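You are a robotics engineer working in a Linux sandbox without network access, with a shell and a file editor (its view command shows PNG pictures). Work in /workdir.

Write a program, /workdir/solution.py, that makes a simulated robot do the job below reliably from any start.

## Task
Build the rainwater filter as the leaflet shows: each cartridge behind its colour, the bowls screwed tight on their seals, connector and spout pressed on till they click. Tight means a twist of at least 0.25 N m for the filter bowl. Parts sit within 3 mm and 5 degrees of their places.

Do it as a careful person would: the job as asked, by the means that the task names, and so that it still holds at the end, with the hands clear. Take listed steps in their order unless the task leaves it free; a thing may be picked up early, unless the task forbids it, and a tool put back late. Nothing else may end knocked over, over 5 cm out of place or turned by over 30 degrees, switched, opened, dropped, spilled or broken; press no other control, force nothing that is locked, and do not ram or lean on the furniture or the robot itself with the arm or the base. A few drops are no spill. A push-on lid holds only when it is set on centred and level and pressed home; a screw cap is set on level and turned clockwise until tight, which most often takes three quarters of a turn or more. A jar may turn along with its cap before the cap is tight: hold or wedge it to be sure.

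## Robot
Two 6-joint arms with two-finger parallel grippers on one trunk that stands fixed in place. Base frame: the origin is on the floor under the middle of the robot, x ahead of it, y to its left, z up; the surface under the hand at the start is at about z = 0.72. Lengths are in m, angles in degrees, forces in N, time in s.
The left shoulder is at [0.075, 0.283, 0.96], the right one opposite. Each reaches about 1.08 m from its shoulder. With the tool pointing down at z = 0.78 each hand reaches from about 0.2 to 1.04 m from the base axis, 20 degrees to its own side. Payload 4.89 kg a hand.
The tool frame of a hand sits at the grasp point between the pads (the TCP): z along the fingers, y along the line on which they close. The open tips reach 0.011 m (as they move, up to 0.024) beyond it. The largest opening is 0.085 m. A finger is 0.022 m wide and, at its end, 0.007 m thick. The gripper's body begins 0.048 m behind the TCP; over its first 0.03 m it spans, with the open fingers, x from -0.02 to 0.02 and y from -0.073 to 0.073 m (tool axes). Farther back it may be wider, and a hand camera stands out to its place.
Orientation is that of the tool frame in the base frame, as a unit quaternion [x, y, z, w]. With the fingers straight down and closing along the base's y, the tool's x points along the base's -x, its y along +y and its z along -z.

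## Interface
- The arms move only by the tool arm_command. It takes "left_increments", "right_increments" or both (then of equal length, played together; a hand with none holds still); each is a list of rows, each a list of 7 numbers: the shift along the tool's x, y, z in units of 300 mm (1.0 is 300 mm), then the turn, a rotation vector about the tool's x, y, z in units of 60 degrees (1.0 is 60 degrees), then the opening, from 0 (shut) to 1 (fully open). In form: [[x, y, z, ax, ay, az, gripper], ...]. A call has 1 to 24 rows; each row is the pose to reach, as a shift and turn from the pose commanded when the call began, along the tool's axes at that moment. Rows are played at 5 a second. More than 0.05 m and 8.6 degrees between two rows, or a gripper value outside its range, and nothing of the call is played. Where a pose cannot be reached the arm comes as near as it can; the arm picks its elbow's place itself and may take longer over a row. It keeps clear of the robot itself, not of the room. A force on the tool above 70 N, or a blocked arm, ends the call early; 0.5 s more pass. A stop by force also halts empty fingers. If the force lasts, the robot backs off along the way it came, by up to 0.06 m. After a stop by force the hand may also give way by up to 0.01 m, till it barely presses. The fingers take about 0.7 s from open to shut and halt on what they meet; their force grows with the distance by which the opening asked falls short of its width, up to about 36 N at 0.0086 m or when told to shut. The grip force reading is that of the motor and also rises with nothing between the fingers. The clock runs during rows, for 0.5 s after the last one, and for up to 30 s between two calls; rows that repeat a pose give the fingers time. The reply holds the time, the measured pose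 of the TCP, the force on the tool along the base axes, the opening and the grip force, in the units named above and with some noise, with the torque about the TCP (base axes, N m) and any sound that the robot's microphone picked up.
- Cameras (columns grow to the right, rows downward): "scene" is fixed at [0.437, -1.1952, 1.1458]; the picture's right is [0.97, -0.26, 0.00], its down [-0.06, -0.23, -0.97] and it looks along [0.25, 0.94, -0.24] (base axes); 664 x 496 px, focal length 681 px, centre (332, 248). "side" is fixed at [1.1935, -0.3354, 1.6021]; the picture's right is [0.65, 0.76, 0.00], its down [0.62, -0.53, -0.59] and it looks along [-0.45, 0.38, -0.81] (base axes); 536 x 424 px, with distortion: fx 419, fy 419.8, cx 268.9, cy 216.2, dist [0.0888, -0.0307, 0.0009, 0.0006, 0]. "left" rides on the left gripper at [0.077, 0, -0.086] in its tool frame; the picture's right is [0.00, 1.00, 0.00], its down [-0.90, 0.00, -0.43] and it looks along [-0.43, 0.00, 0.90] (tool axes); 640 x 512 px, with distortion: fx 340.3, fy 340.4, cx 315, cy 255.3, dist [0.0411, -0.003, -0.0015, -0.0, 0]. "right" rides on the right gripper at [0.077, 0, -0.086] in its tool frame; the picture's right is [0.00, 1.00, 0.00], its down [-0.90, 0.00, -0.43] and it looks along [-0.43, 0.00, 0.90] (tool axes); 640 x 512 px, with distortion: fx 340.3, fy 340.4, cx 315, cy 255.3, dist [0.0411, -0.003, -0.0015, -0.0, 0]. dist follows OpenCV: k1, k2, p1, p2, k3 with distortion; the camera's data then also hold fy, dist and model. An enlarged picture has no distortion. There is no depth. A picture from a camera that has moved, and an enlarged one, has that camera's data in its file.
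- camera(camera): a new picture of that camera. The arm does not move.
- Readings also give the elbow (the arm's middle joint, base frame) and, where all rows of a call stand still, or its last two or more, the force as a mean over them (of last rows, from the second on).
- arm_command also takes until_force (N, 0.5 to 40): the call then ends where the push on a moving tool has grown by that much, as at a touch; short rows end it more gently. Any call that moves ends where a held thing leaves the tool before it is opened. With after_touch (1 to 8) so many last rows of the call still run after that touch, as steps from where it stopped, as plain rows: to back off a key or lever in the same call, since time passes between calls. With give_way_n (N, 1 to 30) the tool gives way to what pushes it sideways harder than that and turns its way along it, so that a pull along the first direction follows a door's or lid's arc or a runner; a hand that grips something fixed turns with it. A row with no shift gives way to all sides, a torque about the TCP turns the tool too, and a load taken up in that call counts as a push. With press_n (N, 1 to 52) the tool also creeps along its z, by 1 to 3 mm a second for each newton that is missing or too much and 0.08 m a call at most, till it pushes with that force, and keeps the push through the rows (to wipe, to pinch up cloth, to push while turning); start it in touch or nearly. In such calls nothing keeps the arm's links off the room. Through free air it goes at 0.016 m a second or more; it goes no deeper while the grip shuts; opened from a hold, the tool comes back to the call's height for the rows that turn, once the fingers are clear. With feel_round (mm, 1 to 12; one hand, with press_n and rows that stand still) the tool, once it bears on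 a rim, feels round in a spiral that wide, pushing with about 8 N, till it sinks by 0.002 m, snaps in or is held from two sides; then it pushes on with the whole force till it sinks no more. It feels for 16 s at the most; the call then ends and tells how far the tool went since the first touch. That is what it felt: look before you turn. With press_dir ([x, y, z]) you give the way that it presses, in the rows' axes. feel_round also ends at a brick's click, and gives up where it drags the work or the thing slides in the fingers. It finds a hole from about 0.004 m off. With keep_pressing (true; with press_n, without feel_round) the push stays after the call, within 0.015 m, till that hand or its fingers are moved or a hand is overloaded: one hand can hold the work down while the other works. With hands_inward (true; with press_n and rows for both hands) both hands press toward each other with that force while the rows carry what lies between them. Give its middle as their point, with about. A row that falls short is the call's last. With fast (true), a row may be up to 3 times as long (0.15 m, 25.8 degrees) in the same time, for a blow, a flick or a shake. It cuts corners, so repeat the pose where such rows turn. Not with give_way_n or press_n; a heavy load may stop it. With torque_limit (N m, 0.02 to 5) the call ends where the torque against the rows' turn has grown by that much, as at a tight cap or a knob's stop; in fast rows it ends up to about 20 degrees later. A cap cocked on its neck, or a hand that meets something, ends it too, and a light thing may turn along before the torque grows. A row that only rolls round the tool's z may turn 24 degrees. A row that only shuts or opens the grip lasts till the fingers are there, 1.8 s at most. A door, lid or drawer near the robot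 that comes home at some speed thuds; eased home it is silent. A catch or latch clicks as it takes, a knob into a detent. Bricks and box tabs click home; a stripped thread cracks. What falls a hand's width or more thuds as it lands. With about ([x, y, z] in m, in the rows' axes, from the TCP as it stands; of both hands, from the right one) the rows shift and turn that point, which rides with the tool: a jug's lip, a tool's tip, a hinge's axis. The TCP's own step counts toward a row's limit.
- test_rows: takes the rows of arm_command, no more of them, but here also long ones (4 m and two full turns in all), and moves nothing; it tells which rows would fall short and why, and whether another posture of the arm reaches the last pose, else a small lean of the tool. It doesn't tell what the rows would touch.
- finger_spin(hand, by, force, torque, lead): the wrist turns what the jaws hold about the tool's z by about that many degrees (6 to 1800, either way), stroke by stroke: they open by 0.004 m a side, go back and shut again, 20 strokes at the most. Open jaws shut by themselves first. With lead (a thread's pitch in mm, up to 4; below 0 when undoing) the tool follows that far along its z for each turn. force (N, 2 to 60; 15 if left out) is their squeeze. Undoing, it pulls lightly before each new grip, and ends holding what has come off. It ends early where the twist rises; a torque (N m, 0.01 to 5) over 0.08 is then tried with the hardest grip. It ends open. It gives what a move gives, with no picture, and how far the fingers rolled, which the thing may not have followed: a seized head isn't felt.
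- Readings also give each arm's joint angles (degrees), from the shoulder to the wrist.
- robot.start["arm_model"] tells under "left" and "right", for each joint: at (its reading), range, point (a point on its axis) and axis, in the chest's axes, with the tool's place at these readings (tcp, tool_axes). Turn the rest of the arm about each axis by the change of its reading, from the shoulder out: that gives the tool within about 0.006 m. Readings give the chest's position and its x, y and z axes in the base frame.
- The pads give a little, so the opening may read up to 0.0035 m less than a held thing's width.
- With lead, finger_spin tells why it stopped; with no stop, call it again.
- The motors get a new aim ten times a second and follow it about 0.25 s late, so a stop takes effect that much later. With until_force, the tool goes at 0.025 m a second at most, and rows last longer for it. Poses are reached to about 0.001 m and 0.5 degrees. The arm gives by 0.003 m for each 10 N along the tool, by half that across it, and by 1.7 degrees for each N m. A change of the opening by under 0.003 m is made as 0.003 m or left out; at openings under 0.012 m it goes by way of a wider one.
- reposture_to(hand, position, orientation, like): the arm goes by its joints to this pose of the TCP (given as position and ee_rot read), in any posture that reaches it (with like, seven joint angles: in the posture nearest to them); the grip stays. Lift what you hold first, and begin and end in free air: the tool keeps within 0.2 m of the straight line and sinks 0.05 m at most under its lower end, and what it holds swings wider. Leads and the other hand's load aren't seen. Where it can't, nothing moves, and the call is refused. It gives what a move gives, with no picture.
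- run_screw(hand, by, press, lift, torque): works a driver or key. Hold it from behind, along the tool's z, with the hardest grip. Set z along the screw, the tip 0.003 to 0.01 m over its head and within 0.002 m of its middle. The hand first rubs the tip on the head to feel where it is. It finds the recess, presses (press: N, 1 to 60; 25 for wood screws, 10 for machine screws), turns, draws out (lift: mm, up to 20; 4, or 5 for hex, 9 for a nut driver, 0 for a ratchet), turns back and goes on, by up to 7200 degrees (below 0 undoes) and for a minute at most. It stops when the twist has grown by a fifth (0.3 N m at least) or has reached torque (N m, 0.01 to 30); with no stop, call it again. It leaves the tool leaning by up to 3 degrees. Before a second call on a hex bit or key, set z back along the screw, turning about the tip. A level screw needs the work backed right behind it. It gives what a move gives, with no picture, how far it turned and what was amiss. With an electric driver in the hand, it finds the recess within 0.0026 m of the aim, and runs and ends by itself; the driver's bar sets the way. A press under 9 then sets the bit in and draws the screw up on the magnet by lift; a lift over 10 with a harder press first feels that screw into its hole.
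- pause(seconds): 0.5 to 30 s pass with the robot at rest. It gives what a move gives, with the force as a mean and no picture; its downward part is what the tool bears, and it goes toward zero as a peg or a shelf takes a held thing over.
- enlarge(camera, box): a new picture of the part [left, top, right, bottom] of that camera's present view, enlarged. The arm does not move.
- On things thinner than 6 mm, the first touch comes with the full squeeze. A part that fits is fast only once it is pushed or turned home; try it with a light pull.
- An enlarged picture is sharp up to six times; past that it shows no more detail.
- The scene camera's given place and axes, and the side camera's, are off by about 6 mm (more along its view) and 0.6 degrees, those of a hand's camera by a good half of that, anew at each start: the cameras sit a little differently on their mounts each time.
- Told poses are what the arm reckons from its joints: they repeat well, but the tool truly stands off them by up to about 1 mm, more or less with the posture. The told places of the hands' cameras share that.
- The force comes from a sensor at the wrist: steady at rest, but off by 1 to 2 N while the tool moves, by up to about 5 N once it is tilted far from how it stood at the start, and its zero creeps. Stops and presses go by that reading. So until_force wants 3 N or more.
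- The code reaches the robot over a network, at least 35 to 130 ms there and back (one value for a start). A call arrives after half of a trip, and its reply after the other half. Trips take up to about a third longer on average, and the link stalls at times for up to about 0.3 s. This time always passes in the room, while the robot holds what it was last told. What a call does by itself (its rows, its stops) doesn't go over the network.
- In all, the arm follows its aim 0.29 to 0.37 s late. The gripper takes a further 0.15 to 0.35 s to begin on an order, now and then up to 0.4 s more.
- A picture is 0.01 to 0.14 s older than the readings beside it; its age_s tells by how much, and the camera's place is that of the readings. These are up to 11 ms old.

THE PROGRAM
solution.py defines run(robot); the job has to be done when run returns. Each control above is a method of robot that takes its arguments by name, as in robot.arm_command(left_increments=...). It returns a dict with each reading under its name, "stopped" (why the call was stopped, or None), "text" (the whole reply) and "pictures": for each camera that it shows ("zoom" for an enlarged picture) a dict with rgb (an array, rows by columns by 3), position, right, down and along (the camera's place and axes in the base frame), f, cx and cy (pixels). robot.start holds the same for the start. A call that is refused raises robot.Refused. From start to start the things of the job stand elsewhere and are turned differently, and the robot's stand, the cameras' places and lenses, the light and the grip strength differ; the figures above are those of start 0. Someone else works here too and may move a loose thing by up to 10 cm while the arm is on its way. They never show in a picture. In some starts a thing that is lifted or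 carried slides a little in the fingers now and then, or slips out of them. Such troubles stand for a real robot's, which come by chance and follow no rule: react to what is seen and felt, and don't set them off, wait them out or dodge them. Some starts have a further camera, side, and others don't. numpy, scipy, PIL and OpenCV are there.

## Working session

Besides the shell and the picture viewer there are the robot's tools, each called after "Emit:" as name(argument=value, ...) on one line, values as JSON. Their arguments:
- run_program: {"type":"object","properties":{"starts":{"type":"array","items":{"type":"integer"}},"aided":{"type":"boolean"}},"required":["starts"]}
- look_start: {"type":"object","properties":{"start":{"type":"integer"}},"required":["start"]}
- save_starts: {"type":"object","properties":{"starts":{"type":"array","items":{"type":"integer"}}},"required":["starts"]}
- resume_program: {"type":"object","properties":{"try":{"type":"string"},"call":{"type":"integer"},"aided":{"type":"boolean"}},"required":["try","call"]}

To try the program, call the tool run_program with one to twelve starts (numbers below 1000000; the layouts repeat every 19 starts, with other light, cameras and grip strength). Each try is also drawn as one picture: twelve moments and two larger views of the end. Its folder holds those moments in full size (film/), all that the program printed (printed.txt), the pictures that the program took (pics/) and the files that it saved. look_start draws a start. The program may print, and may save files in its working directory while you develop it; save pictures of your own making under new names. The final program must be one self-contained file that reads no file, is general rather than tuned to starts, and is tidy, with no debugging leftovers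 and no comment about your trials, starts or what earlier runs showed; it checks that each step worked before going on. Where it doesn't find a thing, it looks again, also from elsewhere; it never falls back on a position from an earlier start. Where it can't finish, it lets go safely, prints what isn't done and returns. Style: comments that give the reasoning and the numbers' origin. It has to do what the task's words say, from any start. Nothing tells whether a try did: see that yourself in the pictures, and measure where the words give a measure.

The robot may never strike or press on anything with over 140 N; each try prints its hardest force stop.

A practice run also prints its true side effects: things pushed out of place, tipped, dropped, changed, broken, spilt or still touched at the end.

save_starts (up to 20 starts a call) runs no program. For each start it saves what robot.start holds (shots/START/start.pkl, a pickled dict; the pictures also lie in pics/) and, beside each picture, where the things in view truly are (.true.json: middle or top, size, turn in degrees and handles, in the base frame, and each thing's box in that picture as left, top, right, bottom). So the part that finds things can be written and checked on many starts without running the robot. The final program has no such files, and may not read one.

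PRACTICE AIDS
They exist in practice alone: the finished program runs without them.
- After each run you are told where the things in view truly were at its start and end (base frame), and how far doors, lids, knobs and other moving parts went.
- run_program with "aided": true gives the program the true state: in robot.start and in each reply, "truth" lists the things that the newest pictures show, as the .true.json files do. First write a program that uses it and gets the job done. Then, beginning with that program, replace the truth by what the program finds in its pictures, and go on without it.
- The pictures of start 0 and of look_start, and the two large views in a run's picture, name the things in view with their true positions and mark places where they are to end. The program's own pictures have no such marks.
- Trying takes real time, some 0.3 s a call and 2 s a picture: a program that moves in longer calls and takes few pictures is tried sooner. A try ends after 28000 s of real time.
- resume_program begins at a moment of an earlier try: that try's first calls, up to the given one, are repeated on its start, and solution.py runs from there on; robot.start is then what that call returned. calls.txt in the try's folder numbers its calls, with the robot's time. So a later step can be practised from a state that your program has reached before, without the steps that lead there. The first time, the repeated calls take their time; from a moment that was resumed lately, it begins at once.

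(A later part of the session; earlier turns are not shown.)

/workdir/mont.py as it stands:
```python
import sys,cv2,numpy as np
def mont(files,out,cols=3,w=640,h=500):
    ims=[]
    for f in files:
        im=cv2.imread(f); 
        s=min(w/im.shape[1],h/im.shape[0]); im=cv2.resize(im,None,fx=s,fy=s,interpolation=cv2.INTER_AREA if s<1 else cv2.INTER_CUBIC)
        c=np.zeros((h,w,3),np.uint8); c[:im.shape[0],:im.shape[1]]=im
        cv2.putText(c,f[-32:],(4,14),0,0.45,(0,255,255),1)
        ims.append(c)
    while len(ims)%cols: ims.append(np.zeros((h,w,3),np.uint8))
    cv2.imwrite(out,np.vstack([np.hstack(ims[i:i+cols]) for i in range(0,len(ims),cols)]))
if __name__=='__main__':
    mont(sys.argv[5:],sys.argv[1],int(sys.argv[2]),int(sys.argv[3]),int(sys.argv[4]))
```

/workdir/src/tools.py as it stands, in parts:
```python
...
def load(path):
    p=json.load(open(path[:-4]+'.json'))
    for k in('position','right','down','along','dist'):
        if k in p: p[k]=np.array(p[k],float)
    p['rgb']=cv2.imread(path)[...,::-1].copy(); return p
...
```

Emit:
run_program(starts=[115,116,117,118,120,121,122,127,128,129,131,132], aided=true)

```text
start 115: the program ran to its end; ended at 173 s after 119 calls; force stops 0; side effects: none; picture: runs/012_start115/film.png
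truly, at the start (base frame, m): filter base middle [0.752, 0.02, 0.754], turned 9.0 degrees; bowl seal middle [0.637, -0.317, 0.735], turned -113.0 degrees; white cartridge middle [0.759, 0.187, 0.77], turned -104.0 degrees; bowl seal middle [0.715, -0.35, 0.735], turned -113.0 degrees; blue cartridge middle [0.654, 0.168, 0.77], turned 156.0 degrees; bowl seal middle [0.794, -0.383, 0.735], turned -113.0 degrees; black cartridge middle [0.823, 0.158, 0.77], turned -97.0 degrees; filter bowl middle [0.608, 0.391, 0.78], turned -154.0 degrees; filter bowl middle [0.777, 0.337, 0.78], turned -70.0 degrees; filter bowl middle [0.89, 0.346, 0.78], turned -60.0 degrees; hose connector middle [0.92, -0.454, 0.748], turned -124.0 degrees; swivel spout middle [0.808, -0.161, 0.798], turned -110.0 degrees; seal rest middle [0.715, -0.35, 0.726], turned -23.0 degrees; spout stand middle [0.817, -0.137, 0.735], turned -110.0 degrees
truly, at the end (base frame, m): filter base middle [0.752, 0.02, 0.754], turned 9.0 degrees; bowl seal middle [0.637, -0.317, 0.735], turned -113.0 degrees; white cartridge middle [0.759, 0.187, 0.77], turned -104.0 degrees; bowl seal middle [0.715, -0.35, 0.735], turned -113.0 degrees; blue cartridge middle [0.653, 0.168, 0.77], turned 156.0 degrees; bowl seal middle [0.794, -0.383, 0.735], turned -113.0 degrees; black cartridge middle [0.823, 0.158, 0.77], turned -97.0 degrees; filter bowl middle [0.608, 0.391, 0.78], turned -154.0 degrees; filter bowl middle [0.777, 0.337, 0.78], turned -70.0 degrees; filter bowl middle [0.89, 0.346, 0.78], turned -60.0 degrees; hose connector middle [0.92, -0.454, 0.748], turned -124.0 degrees; swivel spout middle [0.808, -0.161, 0.798], turned -110.0 degrees

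start 116: the program ran to its end; ended at 161 s after 116 calls; force stops 0; side effects: none; picture: runs/012_start116/film.png
truly, at the start (base frame, m): filter base middle [0.579, 0.418, 0.754], turned 130.0 degrees; bowl seal middle [0.643, 0.138, 0.735], turned -46.0 degrees; white cartridge middle [0.53, 0.65, 0.77], turned -17.0 degrees; bowl seal middle [0.705, 0.197, 0.735], turned -46.0 degrees; blue cartridge middle [0.337, 0.547, 0.77], turned -31.0 degrees; bowl seal middle [0.766, 0.255, 0.735], turned -46.0 degrees; black cartridge middle [0.409, 0.625, 0.77], turned 35.0 degrees; filter bowl middle [0.258, 0.611, 0.78], turned -21.0 degrees; filter bowl middle [0.3, 0.699, 0.78], turned -39.0 degrees; filter bowl middle [0.434, 0.748, 0.78], turned -64.0 degrees; hose connector middle [0.899, 0.163, 0.748], turned 99.0 degrees; swivel spout middle [0.828, 0.357, 0.798], turned -27.0 degrees; seal rest middle [0.705, 0.197, 0.726], turned 44.0 degrees
truly, at the end (base frame, m): filter base middle [0.579, 0.418, 0.754], turned 130.0 degrees; bowl seal middle [0.643, 0.138, 0.735], turned -46.0 degrees; white cartridge middle [0.53, 0.65, 0.77], turned -17.0 degrees; bowl seal middle [0.705, 0.197, 0.735], turned -46.0 degrees; blue cartridge middle [0.337, 0.547, 0.77], turned -31.0 degrees; bowl seal middle [0.766, 0.255, 0.735], turned -46.0 degrees; black cartridge middle [0.409, 0.625, 0.77], turned 35.0 degrees; filter bowl middle [0.258, 0.611, 0.78], turned -21.0 degrees; filter bowl middle [0.3, 0.699, 0.78], turned -39.0 degrees; filter bowl middle [0.434, 0.747, 0.78], turned -64.0 degrees; hose connector middle [0.899, 0.163, 0.748], turned 99.0 degrees; swivel spout middle [0.828, 0.357, 0.798], turned -27.0 degrees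; filter leaflet middle [0.763, 0.672, 0.853], turned -40.0 degrees

start 117: the program ran to its end; ended at 181 s after 119 calls; force stops 0; side effects: none; picture: runs/012_start117/film.png
truly, at the start (base frame, m): filter base middle [0.766, 0.06, 0.754], turned -14.0 degrees; bowl seal middle [0.622, -0.268, 0.735], turned -95.0 degrees; white cartridge middle [0.869, 0.208, 0.77], turned 22.0 degrees; bowl seal middle [0.707, -0.275, 0.735], turned -95.0 degrees; blue cartridge middle [0.7, 0.287, 0.77], turned -20.0 degrees; bowl seal middle [0.792, -0.281, 0.735], turned -95.0 degrees; black cartridge middle [0.767, 0.292, 0.77], turned -67.0 degrees; filter bowl middle [0.603, 0.341, 0.78], turned -123.0 degrees; filter bowl middle [0.732, 0.382, 0.78], turned -126.0 degrees; filter bowl middle [0.942, 0.357, 0.78], turned -84.0 degrees; hose connector middle [0.806, -0.455, 0.748], turned -127.0 degrees; swivel spout middle [0.915, -0.271, 0.735], turned -178.0 degrees; seal rest middle [0.707, -0.275, 0.726], turned -5.0 degrees
truly, at the end (base frame, m): filter base middle [0.766, 0.06, 0.754], turned -14.0 degrees; bowl seal middle [0.622, -0.268, 0.735], turned -95.0 degrees; white cartridge middle [0.869, 0.208, 0.77], turned 22.0 degrees; bowl seal middle [0.707, -0.275, 0.735], turned -95.0 degrees; blue cartridge middle [0.7, 0.287, 0.77], turned -20.0 degrees; bowl seal middle [0.792, -0.281, 0.735], turned -95.0 degrees; black cartridge middle [0.767, 0.292, 0.77], turned -67.0 degrees; filter bowl middle [0.603, 0.342, 0.78], turned -123.0 degrees; filter bowl middle [0.732, 0.382, 0.78], turned -126.0 degrees; filter bowl middle [0.942, 0.357, 0.78], turned -84.0 degrees; hose connector middle [0.806, -0.455, 0.748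], turned -127.0 degrees; swivel spout middle [0.915, -0.271, 0.735], turned -178.0 degrees

start 118: the program ran to its end; ended at 164 s after 116 calls; force stops 0; side effects: none; picture: runs/012_start118/film.png
truly, at the start (base frame, m): filter base middle [0.574, 0.392, 0.754], turned 151.0 degrees; bowl seal middle [0.692, 0.108, 0.735], turned -73.0 degrees; white cartridge middle [0.566, 0.719, 0.77], turned -21.0 degrees; bowl seal middle [0.773, 0.133, 0.735], turned -73.0 degrees; blue cartridge middle [0.386, 0.601, 0.77], turned -13.0 degrees; bowl seal middle [0.854, 0.158, 0.735], turned -73.0 degrees; black cartridge middle [0.587, 0.601, 0.77], turned -21.0 degrees; filter bowl middle [0.21, 0.59, 0.78], turned -26.0 degrees; filter bowl middle [0.334, 0.696, 0.78], turned -40.0 degrees; filter bowl middle [0.391, 0.765, 0.78], turned -46.0 degrees; hose connector middle [0.94, 0.258, 0.748], turned -55.0 degrees; swivel spout middle [0.958, 0.324, 0.728], turned -90.0 degrees; seal rest middle [0.773, 0.133, 0.726], turned 17.0 degrees
truly, at the end (base frame, m): filter base middle [0.574, 0.392, 0.754], turned 151.0 degrees; bowl seal middle [0.692, 0.108, 0.735], turned -73.0 degrees; white cartridge middle [0.566, 0.719, 0.77], turned -21.0 degrees; bowl seal middle [0.773, 0.133, 0.735], turned -73.0 degrees; blue cartridge middle [0.386, 0.601, 0.77], turned -13.0 degrees; bowl seal middle [0.854, 0.158, 0.735], turned -73.0 degrees; black cartridge middle [0.587, 0.601, 0.77], turned -21.0 degrees; filter bowl middle [0.21, 0.59, 0.78], turned -26.0 degrees; filter bowl middle [0.334, 0.696, 0.78], turned -40.0 degrees; filter bowl middle [0.391, 0.765, 0.78], turned -45.0 degrees; hose connector middle [0.94,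 0.259, 0.748], turned -56.0 degrees; swivel spout middle [0.958, 0.324, 0.728], turned -90.0 degrees

start 120: the program ran to its end; ended at 141 s after 92 calls; force stops 0; side effects: none; picture: runs/012_start120/film.png
truly, at the start (base frame, m): filter base middle [0.688, -0.062, 0.754], turned -107.0 degrees; bowl seal middle [0.644, -0.318, 0.735], turned -92.0 degrees; white cartridge middle [0.939, 0.123, 0.77], turned -90.0 degrees; bowl seal middle [0.729, -0.321, 0.735], turned -92.0 degrees; blue cartridge middle [0.6, 0.199, 0.77], turned -94.0 degrees; bowl seal middle [0.814, -0.324, 0.735], turned -92.0 degrees; black cartridge middle [0.725, 0.169, 0.77], turned -82.0 degrees; filter bowl middle [0.651, 0.322, 0.78], turned -150.0 degrees; filter bowl middle [0.75, 0.309, 0.78], turned -115.0 degrees; filter bowl middle [0.876, 0.322, 0.78], turned -81.0 degrees; hose connector middle [0.986, -0.372, 0.748], turned -155.0 degrees; swivel spout middle [0.887, -0.225, 0.728], turned 36.0 degrees; seal rest middle [0.729, -0.321, 0.726], turned -2.0 degrees
truly, at the end (base frame, m): filter base middle [0.688, -0.062, 0.754], turned -107.0 degrees; bowl seal middle [0.644, -0.318, 0.735], turned -92.0 degrees; white cartridge middle [0.939, 0.123, 0.77], turned -90.0 degrees; bowl seal middle [0.729, -0.321, 0.735], turned -92.0 degrees; blue cartridge middle [0.6, 0.199, 0.77], turned -94.0 degrees; bowl seal middle [0.814, -0.324, 0.735], turned -92.0 degrees; black cartridge middle [0.725, 0.169, 0.77], turned -82.0 degrees; filter bowl middle [0.652, 0.322, 0.78], turned -150.0 degrees; filter bowl middle [0.75, 0.309, 0.78], turned -115.0 degrees; filter bowl middle [0.876, 0.322, 0.78], turned -81.0 degrees; hose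 connector middle [0.986, -0.372, 0.748], turned -155.0 degrees; swivel spout middle [0.887, -0.225, 0.728], turned 36.0 degrees

start 121: the program ran to its end; ended at 151 s after 107 calls; force stops 0; side effects: none; picture: runs/012_start121/film.png
truly, at the start (base frame, m): filter base middle [0.797, -0.128, 0.754], turned -5.0 degrees; bowl seal middle [0.663, -0.358, 0.735], turned -96.0 degrees; white cartridge middle [0.868, 0.131, 0.77], turned -80.0 degrees; bowl seal middle [0.748, -0.368, 0.735], turned -96.0 degrees; blue cartridge middle [0.817, 0.057, 0.77], turned -128.0 degrees; bowl seal middle [0.832, -0.377, 0.735], turned -96.0 degrees; black cartridge middle [0.748, 0.197, 0.77], turned -85.0 degrees; filter bowl middle [0.668, 0.254, 0.78], turned 158.0 degrees; filter bowl middle [0.776, 0.327, 0.78], turned -109.0 degrees; filter bowl middle [0.903, 0.335, 0.78], turned -1.0 degrees; hose connector middle [0.826, -0.476, 0.748], turned 170.0 degrees; swivel spout middle [0.901, -0.299, 0.728], turned 2.0 degrees; seal rest middle [0.748, -0.368, 0.726], turned -6.0 degrees
truly, at the end (base frame, m): filter base middle [0.797, -0.128, 0.754], turned -5.0 degrees; bowl seal middle [0.663, -0.358, 0.735], turned -96.0 degrees; white cartridge middle [0.868, 0.131, 0.77], turned -80.0 degrees; bowl seal middle [0.748, -0.368, 0.735], turned -96.0 degrees; blue cartridge middle [0.817, 0.057, 0.77], turned -128.0 degrees; bowl seal middle [0.832, -0.377, 0.735], turned -96.0 degrees; black cartridge middle [0.749, 0.197, 0.77], turned -89.0 degrees; filter bowl middle [0.668, 0.254, 0.78], turned 158.0 degrees; filter bowl middle [0.776, 0.327, 0.78], turned -109.0 degrees; filter bowl middle [0.903, 0.335, 0.78],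 turned -1.0 degrees; hose connector middle [0.907, -0.515, 0.748], turned 171.0 degrees; swivel spout middle [0.901, -0.299, 0.728], turned 2.0 degrees

start 122: the program ran to its end; ended at 183 s after 119 calls; force stops 0; side effects: none; picture: runs/012_start122/film.png
truly, at the start (base frame, m): filter base middle [0.754, 0.038, 0.754], turned 31.0 degrees; bowl seal middle [0.591, -0.35, 0.735], turned -90.0 degrees; white cartridge middle [0.868, 0.263, 0.77], turned -102.0 degrees; bowl seal middle [0.676, -0.351, 0.735], turned -90.0 degrees; blue cartridge middle [0.603, 0.254, 0.77], turned -80.0 degrees; bowl seal middle [0.761, -0.352, 0.735], turned -90.0 degrees; black cartridge middle [0.716, 0.235, 0.77], turned -131.0 degrees; filter bowl middle [0.603, 0.349, 0.78], turned -80.0 degrees; filter bowl middle [0.748, 0.316, 0.78], turned -72.0 degrees; filter bowl middle [0.85, 0.384, 0.78], turned -91.0 degrees; hose connector middle [0.922, -0.452, 0.748], turned 177.0 degrees; swivel spout middle [0.891, -0.343, 0.728], turned 58.0 degrees; seal rest middle [0.676, -0.351, 0.726], turned 0.0 degrees
truly, at the end (base frame, m): filter base middle [0.754, 0.038, 0.754], turned 31.0 degrees; bowl seal middle [0.591, -0.35, 0.735], turned -90.0 degrees; white cartridge middle [0.868, 0.264, 0.77], turned -101.0 degrees; bowl seal middle [0.676, -0.351, 0.735], turned -90.0 degrees; blue cartridge middle [0.603, 0.254, 0.77], turned -80.0 degrees; bowl seal middle [0.761, -0.352, 0.735], turned -90.0 degrees; black cartridge middle [0.716, 0.235, 0.77], turned -131.0 degrees; filter bowl middle [0.603, 0.349, 0.78], turned -80.0 degrees; filter bowl middle [0.748, 0.316, 0.78], turned -72.0 degrees; filter bowl middle [0.85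, 0.384, 0.78], turned -91.0 degrees; hose connector middle [0.922, -0.452, 0.748], turned 177.0 degrees; swivel spout middle [0.891, -0.343, 0.728], turned 58.0 degrees

start 127: the program ran to its end; ended at 182 s after 119 calls; force stops 0; side effects: none; picture: runs/012_start127/film.png
truly, at the start (base frame, m): filter base middle [0.761, 0.008, 0.754], turned 176.0 degrees; bowl seal middle [0.6, -0.271, 0.735], turned -81.0 degrees; white cartridge middle [0.844, 0.276, 0.77], turned -103.0 degrees; bowl seal middle [0.684, -0.258, 0.735], turned -81.0 degrees; blue cartridge middle [0.714, 0.196, 0.77], turned -90.0 degrees; bowl seal middle [0.768, -0.245, 0.735], turned -81.0 degrees; black cartridge middle [0.702, 0.121, 0.77], turned -62.0 degrees; filter bowl middle [0.621, 0.373, 0.78], turned -71.0 degrees; filter bowl middle [0.728, 0.385, 0.78], turned -78.0 degrees; filter bowl middle [0.965, 0.299, 0.78], turned -72.0 degrees; hose connector middle [0.853, -0.369, 0.748], turned -170.0 degrees; swivel spout middle [0.869, -0.214, 0.734], turned 11.0 degrees; seal rest middle [0.684, -0.258, 0.726], turned 9.0 degrees; spout stand middle [0.89, -0.2, 0.735], turned -90.0 degrees
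truly, at the end (base frame, m): filter base middle [0.761, 0.008, 0.754], turned 176.0 degrees; bowl seal middle [0.6, -0.271, 0.735], turned -81.0 degrees; white cartridge middle [0.844, 0.276, 0.77], turned -103.0 degrees; bowl seal middle [0.684, -0.258, 0.735], turned -81.0 degrees; blue cartridge middle [0.714, 0.196, 0.77], turned -90.0 degrees; bowl seal middle [0.768, -0.245, 0.735], turned -81.0 degrees; black cartridge middle [0.703, 0.12, 0.77], turned -61.0 degrees; filter bowl middle [0.622, 0.373, 0.78], turned -71.0 degrees; filter bowl middle [0.728, 0.385, 0.78], turned -78.0 degrees; filter bowl middle [0.965, 0.299, 0.78], turned -72.0 degrees; hose connector middle [0.852, -0.369, 0.748], turned -169.0 degrees; swivel spout middle [0.869, -0.214, 0.734], turned 11.0 degrees

start 128: the program ran to its end; ended at 174 s after 119 calls; force stops 0; side effects: none; picture: runs/012_start128/film.png
truly, at the start (base frame, m): filter base middle [0.664, 0.031, 0.754], turned -100.0 degrees; bowl seal middle [0.557, -0.282, 0.735], turned -78.0 degrees; white cartridge middle [0.806, 0.324, 0.77], turned -59.0 degrees; bowl seal middle [0.64, -0.265, 0.735], turned -78.0 degrees; blue cartridge middle [0.53, 0.208, 0.77], turned -82.0 degrees; bowl seal middle [0.723, -0.247, 0.735], turned -78.0 degrees; black cartridge middle [0.812, 0.217, 0.77], turned -128.0 degrees; filter bowl middle [0.623, 0.353, 0.78], turned -92.0 degrees; filter bowl middle [0.709, 0.401, 0.78], turned -138.0 degrees; filter bowl middle [0.911, 0.394, 0.78], turned -100.0 degrees; hose connector middle [0.82, -0.42, 0.748], turned -93.0 degrees; swivel spout middle [0.897, -0.286, 0.728], turned 32.0 degrees; seal rest middle [0.64, -0.265, 0.726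], turned 12.0 degrees; spout stand middle [0.84, -0.15, 0.735], turned -90.0 degrees
truly, at the end (base frame, m): filter base middle [0.664, 0.031, 0.754], turned -100.0 degrees; bowl seal middle [0.557, -0.282, 0.735], turned -78.0 degrees; white cartridge middle [0.806, 0.323, 0.77], turned -58.0 degrees; bowl seal middle [0.64, -0.265, 0.735], turned -78.0 degrees; blue cartridge middle [0.53, 0.208, 0.77], turned -82.0 degrees; bowl seal middle [0.723, -0.247, 0.735], turned -78.0 degrees; black cartridge middle [0.812, 0.217, 0.77], turned -128.0 degrees; filter bowl middle [0.623, 0.353, 0.78], turned -92.0 degrees; filter bowl middle [0.709, 0.401, 0.78], turned -138.0 degrees; filter bowl middle [0.911, 0.394, 0.78], turned -100.0 degrees; hose connector middle [0.82, -0.42, 0.748], turned -93.0 degrees; swivel spout middle [0.897, -0.286, 0.728], turned 32.0 degrees

start 129: the program ran to its end; ended at 168 s after 105 calls; force stops 0; side effects: none; picture: runs/012_start129/film.png
truly, at the start (base frame, m): filter base middle [0.747, 0.118, 0.754], turned 0.0 degrees; bowl seal middle [0.61, -0.29, 0.735], turned -84.0 degrees; white cartridge middle [0.903, 0.267, 0.77], turned 160.0 degrees; bowl seal middle [0.695, -0.282, 0.735], turned -84.0 degrees; blue cartridge middle [0.626, 0.286, 0.77], turned -104.0 degrees; bowl seal middle [0.779, -0.273, 0.735], turned -84.0 degrees; black cartridge middle [0.731, 0.264, 0.77], turned -71.0 degrees; filter bowl middle [0.634, 0.371, 0.78], turned -92.0 degrees; filter bowl middle [0.751, 0.438, 0.78], turned -110.0 degrees; filter bowl middle [0.821, 0.34, 0.78], turned -86.0 degrees; hose connector middle [0.977, -0.298, 0.748], turned 152.0 degrees; swivel spout middle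 [0.786, -0.106, 0.735], turned 5.0 degrees; seal rest middle [0.695, -0.282, 0.726], turned 6.0 degrees; spout stand middle [0.77, -0.082, 0.735], turned -69.0 degrees
truly, at the end (base frame, m): filter base middle [0.747, 0.118, 0.754], turned 0.0 degrees; bowl seal middle [0.61, -0.29, 0.735], turned -84.0 degrees; white cartridge middle [0.902, 0.269, 0.77], turned 161.0 degrees; bowl seal middle [0.695, -0.282, 0.735], turned -84.0 degrees; blue cartridge middle [0.626, 0.286, 0.77], turned -104.0 degrees; bowl seal middle [0.779, -0.273, 0.735], turned -84.0 degrees; black cartridge middle [0.731, 0.264, 0.77], turned -71.0 degrees; filter bowl middle [0.633, 0.371, 0.78], turned -92.0 degrees; filter bowl middle [0.751, 0.438, 0.78], turned -110.0 degrees; filter bowl middle [0.821, 0.34, 0.78], turned -86.0 degrees; hose connector middle [0.977, -0.298, 0.748], turned 152.0 degrees; swivel spout middle [0.786, -0.106, 0.735], turned 5.0 degrees

start 131: the program ran to its end; ended at 148 s after 103 calls; force stops 0; side effects: none; picture: runs/012_start131/film.png
truly, at the start (base frame, m): filter base middle [0.794, -0.012, 0.754], turned 178.0 degrees; bowl seal middle [0.702, -0.332, 0.735], turned -82.0 degrees; white cartridge middle [0.807, 0.163, 0.77], turned -101.0 degrees; bowl seal middle [0.787, -0.32, 0.735], turned -82.0 degrees; blue cartridge middle [0.703, 0.164, 0.77], turned -90.0 degrees; bowl seal middle [0.871, -0.308, 0.735], turned -82.0 degrees; black cartridge middle [0.819, 0.087, 0.77], turned -84.0 degrees; filter bowl middle [0.672, 0.336, 0.78], turned -81.0 degrees; filter bowl middle [0.794, 0.267, 0.78], turned -56.0 degrees; filter bowl middle [0.991, 0.284, 0.78], turned 140.0 degrees; hose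 connector middle [1.053, -0.385, 0.748], turned 75.0 degrees; swivel spout middle [0.93, -0.205, 0.735], turned -177.0 degrees; seal rest middle [0.787, -0.32, 0.726], turned 8.0 degrees
truly, at the end (base frame, m): filter base middle [0.794, -0.012, 0.754], turned 178.0 degrees; bowl seal middle [0.702, -0.332, 0.735], turned -82.0 degrees; white cartridge middle [0.807, 0.162, 0.77], turned -101.0 degrees; bowl seal middle [0.787, -0.32, 0.735], turned -82.0 degrees; blue cartridge middle [0.703, 0.164, 0.77], turned -90.0 degrees; bowl seal middle [0.871, -0.308, 0.735], turned -82.0 degrees; black cartridge middle [0.819, 0.087, 0.77], turned -84.0 degrees; filter bowl middle [0.672, 0.336, 0.78], turned -81.0 degrees; filter bowl middle [0.794, 0.267, 0.78], turned -56.0 degrees; filter bowl middle [0.991, 0.284, 0.78], turned 140.0 degrees; hose connector middle [1.053, -0.385, 0.748], turned 75.0 degrees; swivel spout middle [0.93, -0.205, 0.735], turned -177.0 degrees

start 132: the program ran to its end; ended at 164 s after 112 calls; force stops 0; side effects: none; picture: runs/012_start132/film.png
truly, at the start (base frame, m): filter base middle [0.78, 0.007, 0.754], turned -4.0 degrees; bowl seal middle [0.675, -0.336, 0.735], turned -70.0 degrees; white cartridge middle [0.811, 0.309, 0.77], turned 45.0 degrees; bowl seal middle [0.755, -0.307, 0.735], turned -70.0 degrees; blue cartridge middle [0.809, 0.198, 0.77], turned -36.0 degrees; bowl seal middle [0.835, -0.279, 0.735], turned -70.0 degrees; black cartridge middle [0.675, 0.15, 0.77], turned 41.0 degrees; filter bowl middle [0.726, 0.37, 0.78], turned -88.0 degrees; filter bowl middle [0.817, 0.431, 0.78], turned -68.0 degrees; filter bowl middle [0.981, 0.313, 0.78], turned -72.0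 degrees; hose connector middle [0.922, -0.276, 0.748], turned -122.0 degrees; swivel spout middle [0.837, -0.143, 0.798], turned -120.0 degrees; seal rest middle [0.755, -0.307, 0.726], turned 20.0 degrees; spout stand middle [0.849, -0.121, 0.735], turned -120.0 degrees
truly, at the end (base frame, m): filter base middle [0.78, 0.007, 0.754], turned -4.0 degrees; bowl seal middle [0.675, -0.336, 0.735], turned -70.0 degrees; white cartridge middle [0.811, 0.309, 0.77], turned 45.0 degrees; bowl seal middle [0.755, -0.307, 0.735], turned -70.0 degrees; blue cartridge middle [0.809, 0.198, 0.77], turned -36.0 degrees; bowl seal middle [0.835, -0.279, 0.735], turned -70.0 degrees; black cartridge middle [0.674, 0.15, 0.77], turned 41.0 degrees; filter bowl middle [0.726, 0.37, 0.78], turned -88.0 degrees; filter bowl middle [0.817, 0.431, 0.78], turned -68.0 degrees; filter bowl middle [0.981, 0.313, 0.78], turned -72.0 degrees; hose connector middle [0.922, -0.274, 0.748], turned -118.0 degrees; swivel spout middle [0.837, -0.143, 0.798], turned -120.0 degrees
```

```bash
cd /workdir; for d in runs/012*; do echo $d; cat $d/log.txt | grep -v '^off [0-3]\.' | cut -c1-330; tail -5 $d/printed.txt; done
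```

```text
runs/012_start115
survey done 133 62.1
hose connector grip 0.026 27.6
  after carry 0.026 (array([ 0.   , -0.001,  0.   ]), 0)
blue cartridge grip 0.0396 28.0
  after carry 0.0396 (array([0., 0., 0.]), 0)
filter bowl grip 0.058 27.8
  after carry 0.058 (array([0.001, 0.   , 0.   ]), 0)
done 332 173.4
runs/012_start116
off 4.1 0.5 []
survey done 140 64.8
hose connector grip 0.026 36.1
  after carry 0.026 (array([0., 0., 0.]), 0)
blue cartridge grip 0.0396 35.6
  after carry 0.0396 (array([-0.001,  0.   ,  0.   ]), 0)
filter bowl grip 0.0572 35.9
  after carry 0.0572 (array([0.001, 0.   , 0.   ]), 0)
done 316 160.5
runs/012_start117
survey done 131 65.2
hose connector grip 0.0259 30.1
  after carry 0.0259 (array([0., 0., 0.]), 0)
black cartridge grip 0.04 29.6
  after carry 0.04 (array([0.001, 0.   , 0.   ]), 0)
filter bowl grip 0.0572 30.5
  after carry 0.0572 (array([0., 0., 0.]), 0)
done 354 180.9
runs/012_start118
survey done 137 66.5
hose connector grip 0.026 38.5
  after carry 0.026 (array([0.001, 0.   , 0.   ]), 0)
black cartridge grip 0.0396 37.8
  after carry 0.0396 (array([0., 0., 0.]), 0)
filter bowl grip 0.0575 38.7
  after carry 0.0575 (array([ 0.   ,  0.   , -0.001]), 0)
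done 333 163.8
runs/012_start120
survey done 128 61.6
filter bowl grip 0.0577 34.4
  after carry 0.0577 (array([0.   , 0.001, 0.   ]), 0)
done 275 140.6
runs/012_start121
survey done 132 62.0
MOVED late hose connector [ 0.826 -0.476  0.748] [ 0.907 -0.515  0.748]
MOVED 29 hose connector [0.826, -0.476, 0.748] [0.907, -0.515, 0.748] 171.0 0
black cartridge grip 0.0391 36.3
  after carry 0.0388 (array([ 0.001,  0.001, -0.002]), 0)
MOVED 32 hose connector [0.826, -0.476, 0.748] [0.907, -0.515, 0.748] 171.0 0
filter bowl grip 0.0574 36.5
  after carry 0.0574 (array([0.   , 0.001, 0.   ]), 0)
done 307 150.8
runs/012_start122
survey done 138 62.9
hose connector grip 0.0259 40.9
  after carry 0.0259 (array([0., 0., 0.]), 0)
white cartridge grip 0.0396 40.9
  after carry 0.0396 (array([ 0.   , -0.001,  0.   ]), 0)
filter bowl grip 0.0577 40.7
  after carry 0.0577 (array([0., 0., 0.]), 0)
done 349 182.6
runs/012_start127
survey done 134 64.9
off 4.0 0.5 []
hose connector grip 0.026 29.5
  after carry 0.026 (array([0., 0., 0.]), 0)
black cartridge grip 0.0389 29.3
  after carry 0.0389 (array([0., 0., 0.]), 0)
filter bowl grip 0.0575 30.2
  after carry 0.0575 (array([-0.001, -0.001,  0.   ]), 0)
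done 369 182.3
runs/012_start128
survey done 134 62.9
hose connector grip 0.0256 39.9
  after carry 0.0256 (array([0.001, 0.   , 0.   ]), 0)
white cartridge grip 0.0391 39.7
  after carry 0.0391 (array([-0.001, -0.001,  0.   ]), 0)
filter bowl grip 0.058 39.1
  after carry 0.058 (array([0., 0., 0.]), 0)
done 347 173.9
runs/012_start129
survey done 140 65.1
white cartridge grip 0.0393 42.6
  after carry 0.0393 (array([0.001, 0.001, 0.   ]), 0)
MOVED 31 white cartridge [0.903, 0.267, 0.77] [0.902, 0.269, 0.77] 161.0 0
filter bowl grip 0.0576 42.4
  after carry 0.0576 (array([0.   , 0.001, 0.   ]), 0)
done 328 168.1
runs/012_start131
survey done 123 60.7
white cartridge grip 0.04 35.1
  after carry 0.04 (array([ 0.   , -0.001, -0.001]), 0)
filter bowl grip 0.0577 36.3
  after carry 0.0577 (array([0., 0., 0.]), 0)
done 299 147.7
runs/012_start132
survey done 129 62.2
hose connector grip 0.0255 35.8
STOP stopped in row 6 (right hand): the held thing left the tool; the commanded pose is now the measured one
  LOST leg 0 rise [0.   0.   0.16] 0.0 ['heard: thud', 'stopped in row 6 (right hand): the held thing left the tool; the commanded pose is now the measured one']
  now [{'name': 'hose connector', 'centre': [0.922, -0.274, 0.748], 'size': [0.03, 0.029, 0.056], 'yaw': -118.0, 'tilt': 0, 'foot_top_z': [0.72, 0.776]}] [ 0.922 -0.276  0.748]
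MOVED 30 hose connector [0.922, -0.276, 0.748] [0.922, -0.274, 0.748] -118.0 0
black cartridge grip 0.0391 35.5
  after carry 0.0391 (array([0., 0., 0.]), 0)
MOVED 33 hose connector [0.922, -0.276, 0.748] [0.922, -0.274, 0.748] -118.0 0
filter bowl grip 0.0581 35.3
  after carry 0.0581 (array([0., 0., 0.]), 0)
done 311 164.1
```

```bash
cd /workdir; cat > src/data.py <<'EOF'
import json,glob,pickle,cv2,numpy as np
DIRS=sorted(glob.glob('/workdir/runs/01[12]_start*'),key=lambda d:int(d.split('start')[1]))
def metas(d):
    return [json.loads(l) for l in open(d+'/meta.jsonl')]
def pic(d,m):
    p={k:np.array(v) if isinstance(v,list) else v for k,v in m.items() if k in('position','right','down','along','f','fy','cx','cy','dist')}
    p['rgb']=cv2.imread(d+'/d%03d.png'%m['n'])[...,::-1].copy(); return p
def start(d): return pickle.load(open(d+'/start.pkl','rb'))
def byno(n): return [d for d in DIRS if d.endswith('start%d'%n)][0]
EOF
python3 - <<'EOF'
import sys; sys.path.insert(0,'src')
from data import *
d=byno(130); M=metas(d)
print([(m['n'],m['cam'][0],m['tag']) for m in M])
for m in M[19:21]: print({k:v for k,v in m.items() if k not in('truth','tool')}, pic(d,m)['rgb'].shape)
for d in DIRS:
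    m=metas(d); print(d[-3:],m[0]['f'],m[0].get('fy'),m[0]['cx'],m[0]['cy'],m[0].get('dist'),pic(d,m[0])['rgb'].shape, m[9]['f'])
EOF
python3 mont.py v/a.png 4 480 384 runs/012_start116/d00[1-9].png runs/012_start116/d01[0-6].png
```

```text
[(1, 'l', 'cal'), (2, 'l', 'cal'), (3, 'l', 'cal'), (4, 'l', 'cal'), (5, 'l', 'cal'), (6, 'l', 'cal'), (7, 'l', 'survey'), (8, 'l', 'survey'), (9, 'r', 'cal'), (10, 'r', 'cal'), (11, 'r', 'cal'), (12, 'r', 'cal'), (13, 'r', 'cal'), (14, 'r', 'cal'), (15, 'r', 'survey'), (16, 'r', 'survey'), (17, 's', 'scene'), (18, 'r', 'seal'), (19, 'r', 'seal'), (20, 'r', 'spout'), (21, 'r', 'spout'), (22, 'r', 'spout'), (23, 'r', 'spout'), (24, 'r', 'base'), (25, 'l', 'port'), (26, 'l', 'port'), (27, 'r', 'hose connector'), (28, 'r', 'at hose connector'), (29, 'r', 'held hose connector'), (30, 'r', 'held hose connector'), (31, 'l', 'white cartridge'), (32, 'l', 'at white cartridge'), (33, 'l', 'held white cartridge'), (34, 'l', 'filter bowl'), (35, 'l', 'at filter bowl'), (36, 'l', 'held filter bowl')]
{'position': [0.7493, -0.1004, 0.9519], 'right': [0.7931, 0.6091, 0.0017], 'down': [0.5502, -0.7176, 0.4269], 'along': [0.2612, -0.3376, -0.9043], 'f': 340.3, 'cx': 315.0, 'cy': 255.3, 'fy': 340.4, 'dist': [0.0411, -0.003, -0.0015, -0.0, 0.0], 'model': 'radial', 'age_s': 0.054, 'n': 20, 'cam': 'right', 'tag': 'spout', 'box': None, 'clock': 78.5, 'width': 0.0503} (512, 640, 3)
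{'position': [0.7493, -0.1004, 0.9519], 'right': [0.7932, 0.6091, 0.0017], 'down': [0.5502, -0.7177, 0.4269], 'along': [0.2612, -0.3376, -0.9043], 'f': 567.8, 'cx': 319.9, 'cy': 306.3, 'age_s': 0.044, 'n': 21, 'cam': 'right', 'tag': 'spout', 'box': [121, 69, 509, 379], 'clock': 78.5, 'width': 0.0503} (512, 640, 3)
114 340.3 340.4 315.0 255.3 [0.0411, -0.003, -0.0015, -0.0, 0.0] (512, 640, 3) 340.3
115 340.3 340.4 315.0 255.3 [0.0411, -0.003, -0.0015, -0.0, 0.0] (512, 640, 3) 340.3
116 340.3 340.4 315.0 255.3 [0.0411, -0.003, -0.0015, -0.0, 0.0] (512, 640, 3) 340.3
117 340.3 340.4 315.0 255.3 [0.0411, -0.003, -0.0015, -0.0, 0.0] (512, 640, 3) 340.3
118 340.3 340.4 315.0 255.3 [0.0411, -0.003, -0.0015, -0.0, 0.0] (512, 640, 3) 340.3
120 340.3 340.4 315.0 255.3 [0.0411, -0.003, -0.0015, -0.0, 0.0] (512, 640, 3) 340.3
121 340.3 340.4 315.0 255.3 [0.0411, -0.003, -0.0015, -0.0, 0.0] (512, 640, 3) 340.3
122 340.3 340.4 315.0 255.3 [0.0411, -0.003, -0.0015, -0.0, 0.0] (512, 640, 3) 340.3
126 340.3 340.4 315.0 255.3 [0.0411, -0.003, -0.0015, -0.0, 0.0] (512, 640, 3) 340.3
127 340.3 340.4 315.0 255.3 [0.0411, -0.003, -0.0015, -0.0, 0.0] (512, 640, 3) 340.3
128 340.3 340.4 315.0 255.3 [0.0411, -0.003, -0.0015, -0.0, 0.0] (512, 640, 3) 340.3
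129 340.3 340.4 315.0 255.3 [0.0411, -0.003, -0.0015, -0.0, 0.0] (512, 640, 3) 340.3
130 340.3 340.4 315.0 255.3 [0.0411, -0.003, -0.0015, -0.0, 0.0] (512, 640, 3) 340.3
131 340.3 340.4 315.0 255.3 [0.0411, -0.003, -0.0015, -0.0, 0.0] (512, 640, 3) 340.3
132 340.3 340.4 315.0 255.3 [0.0411, -0.003, -0.0015, -0.0, 0.0] (512, 640, 3) 340.3
```

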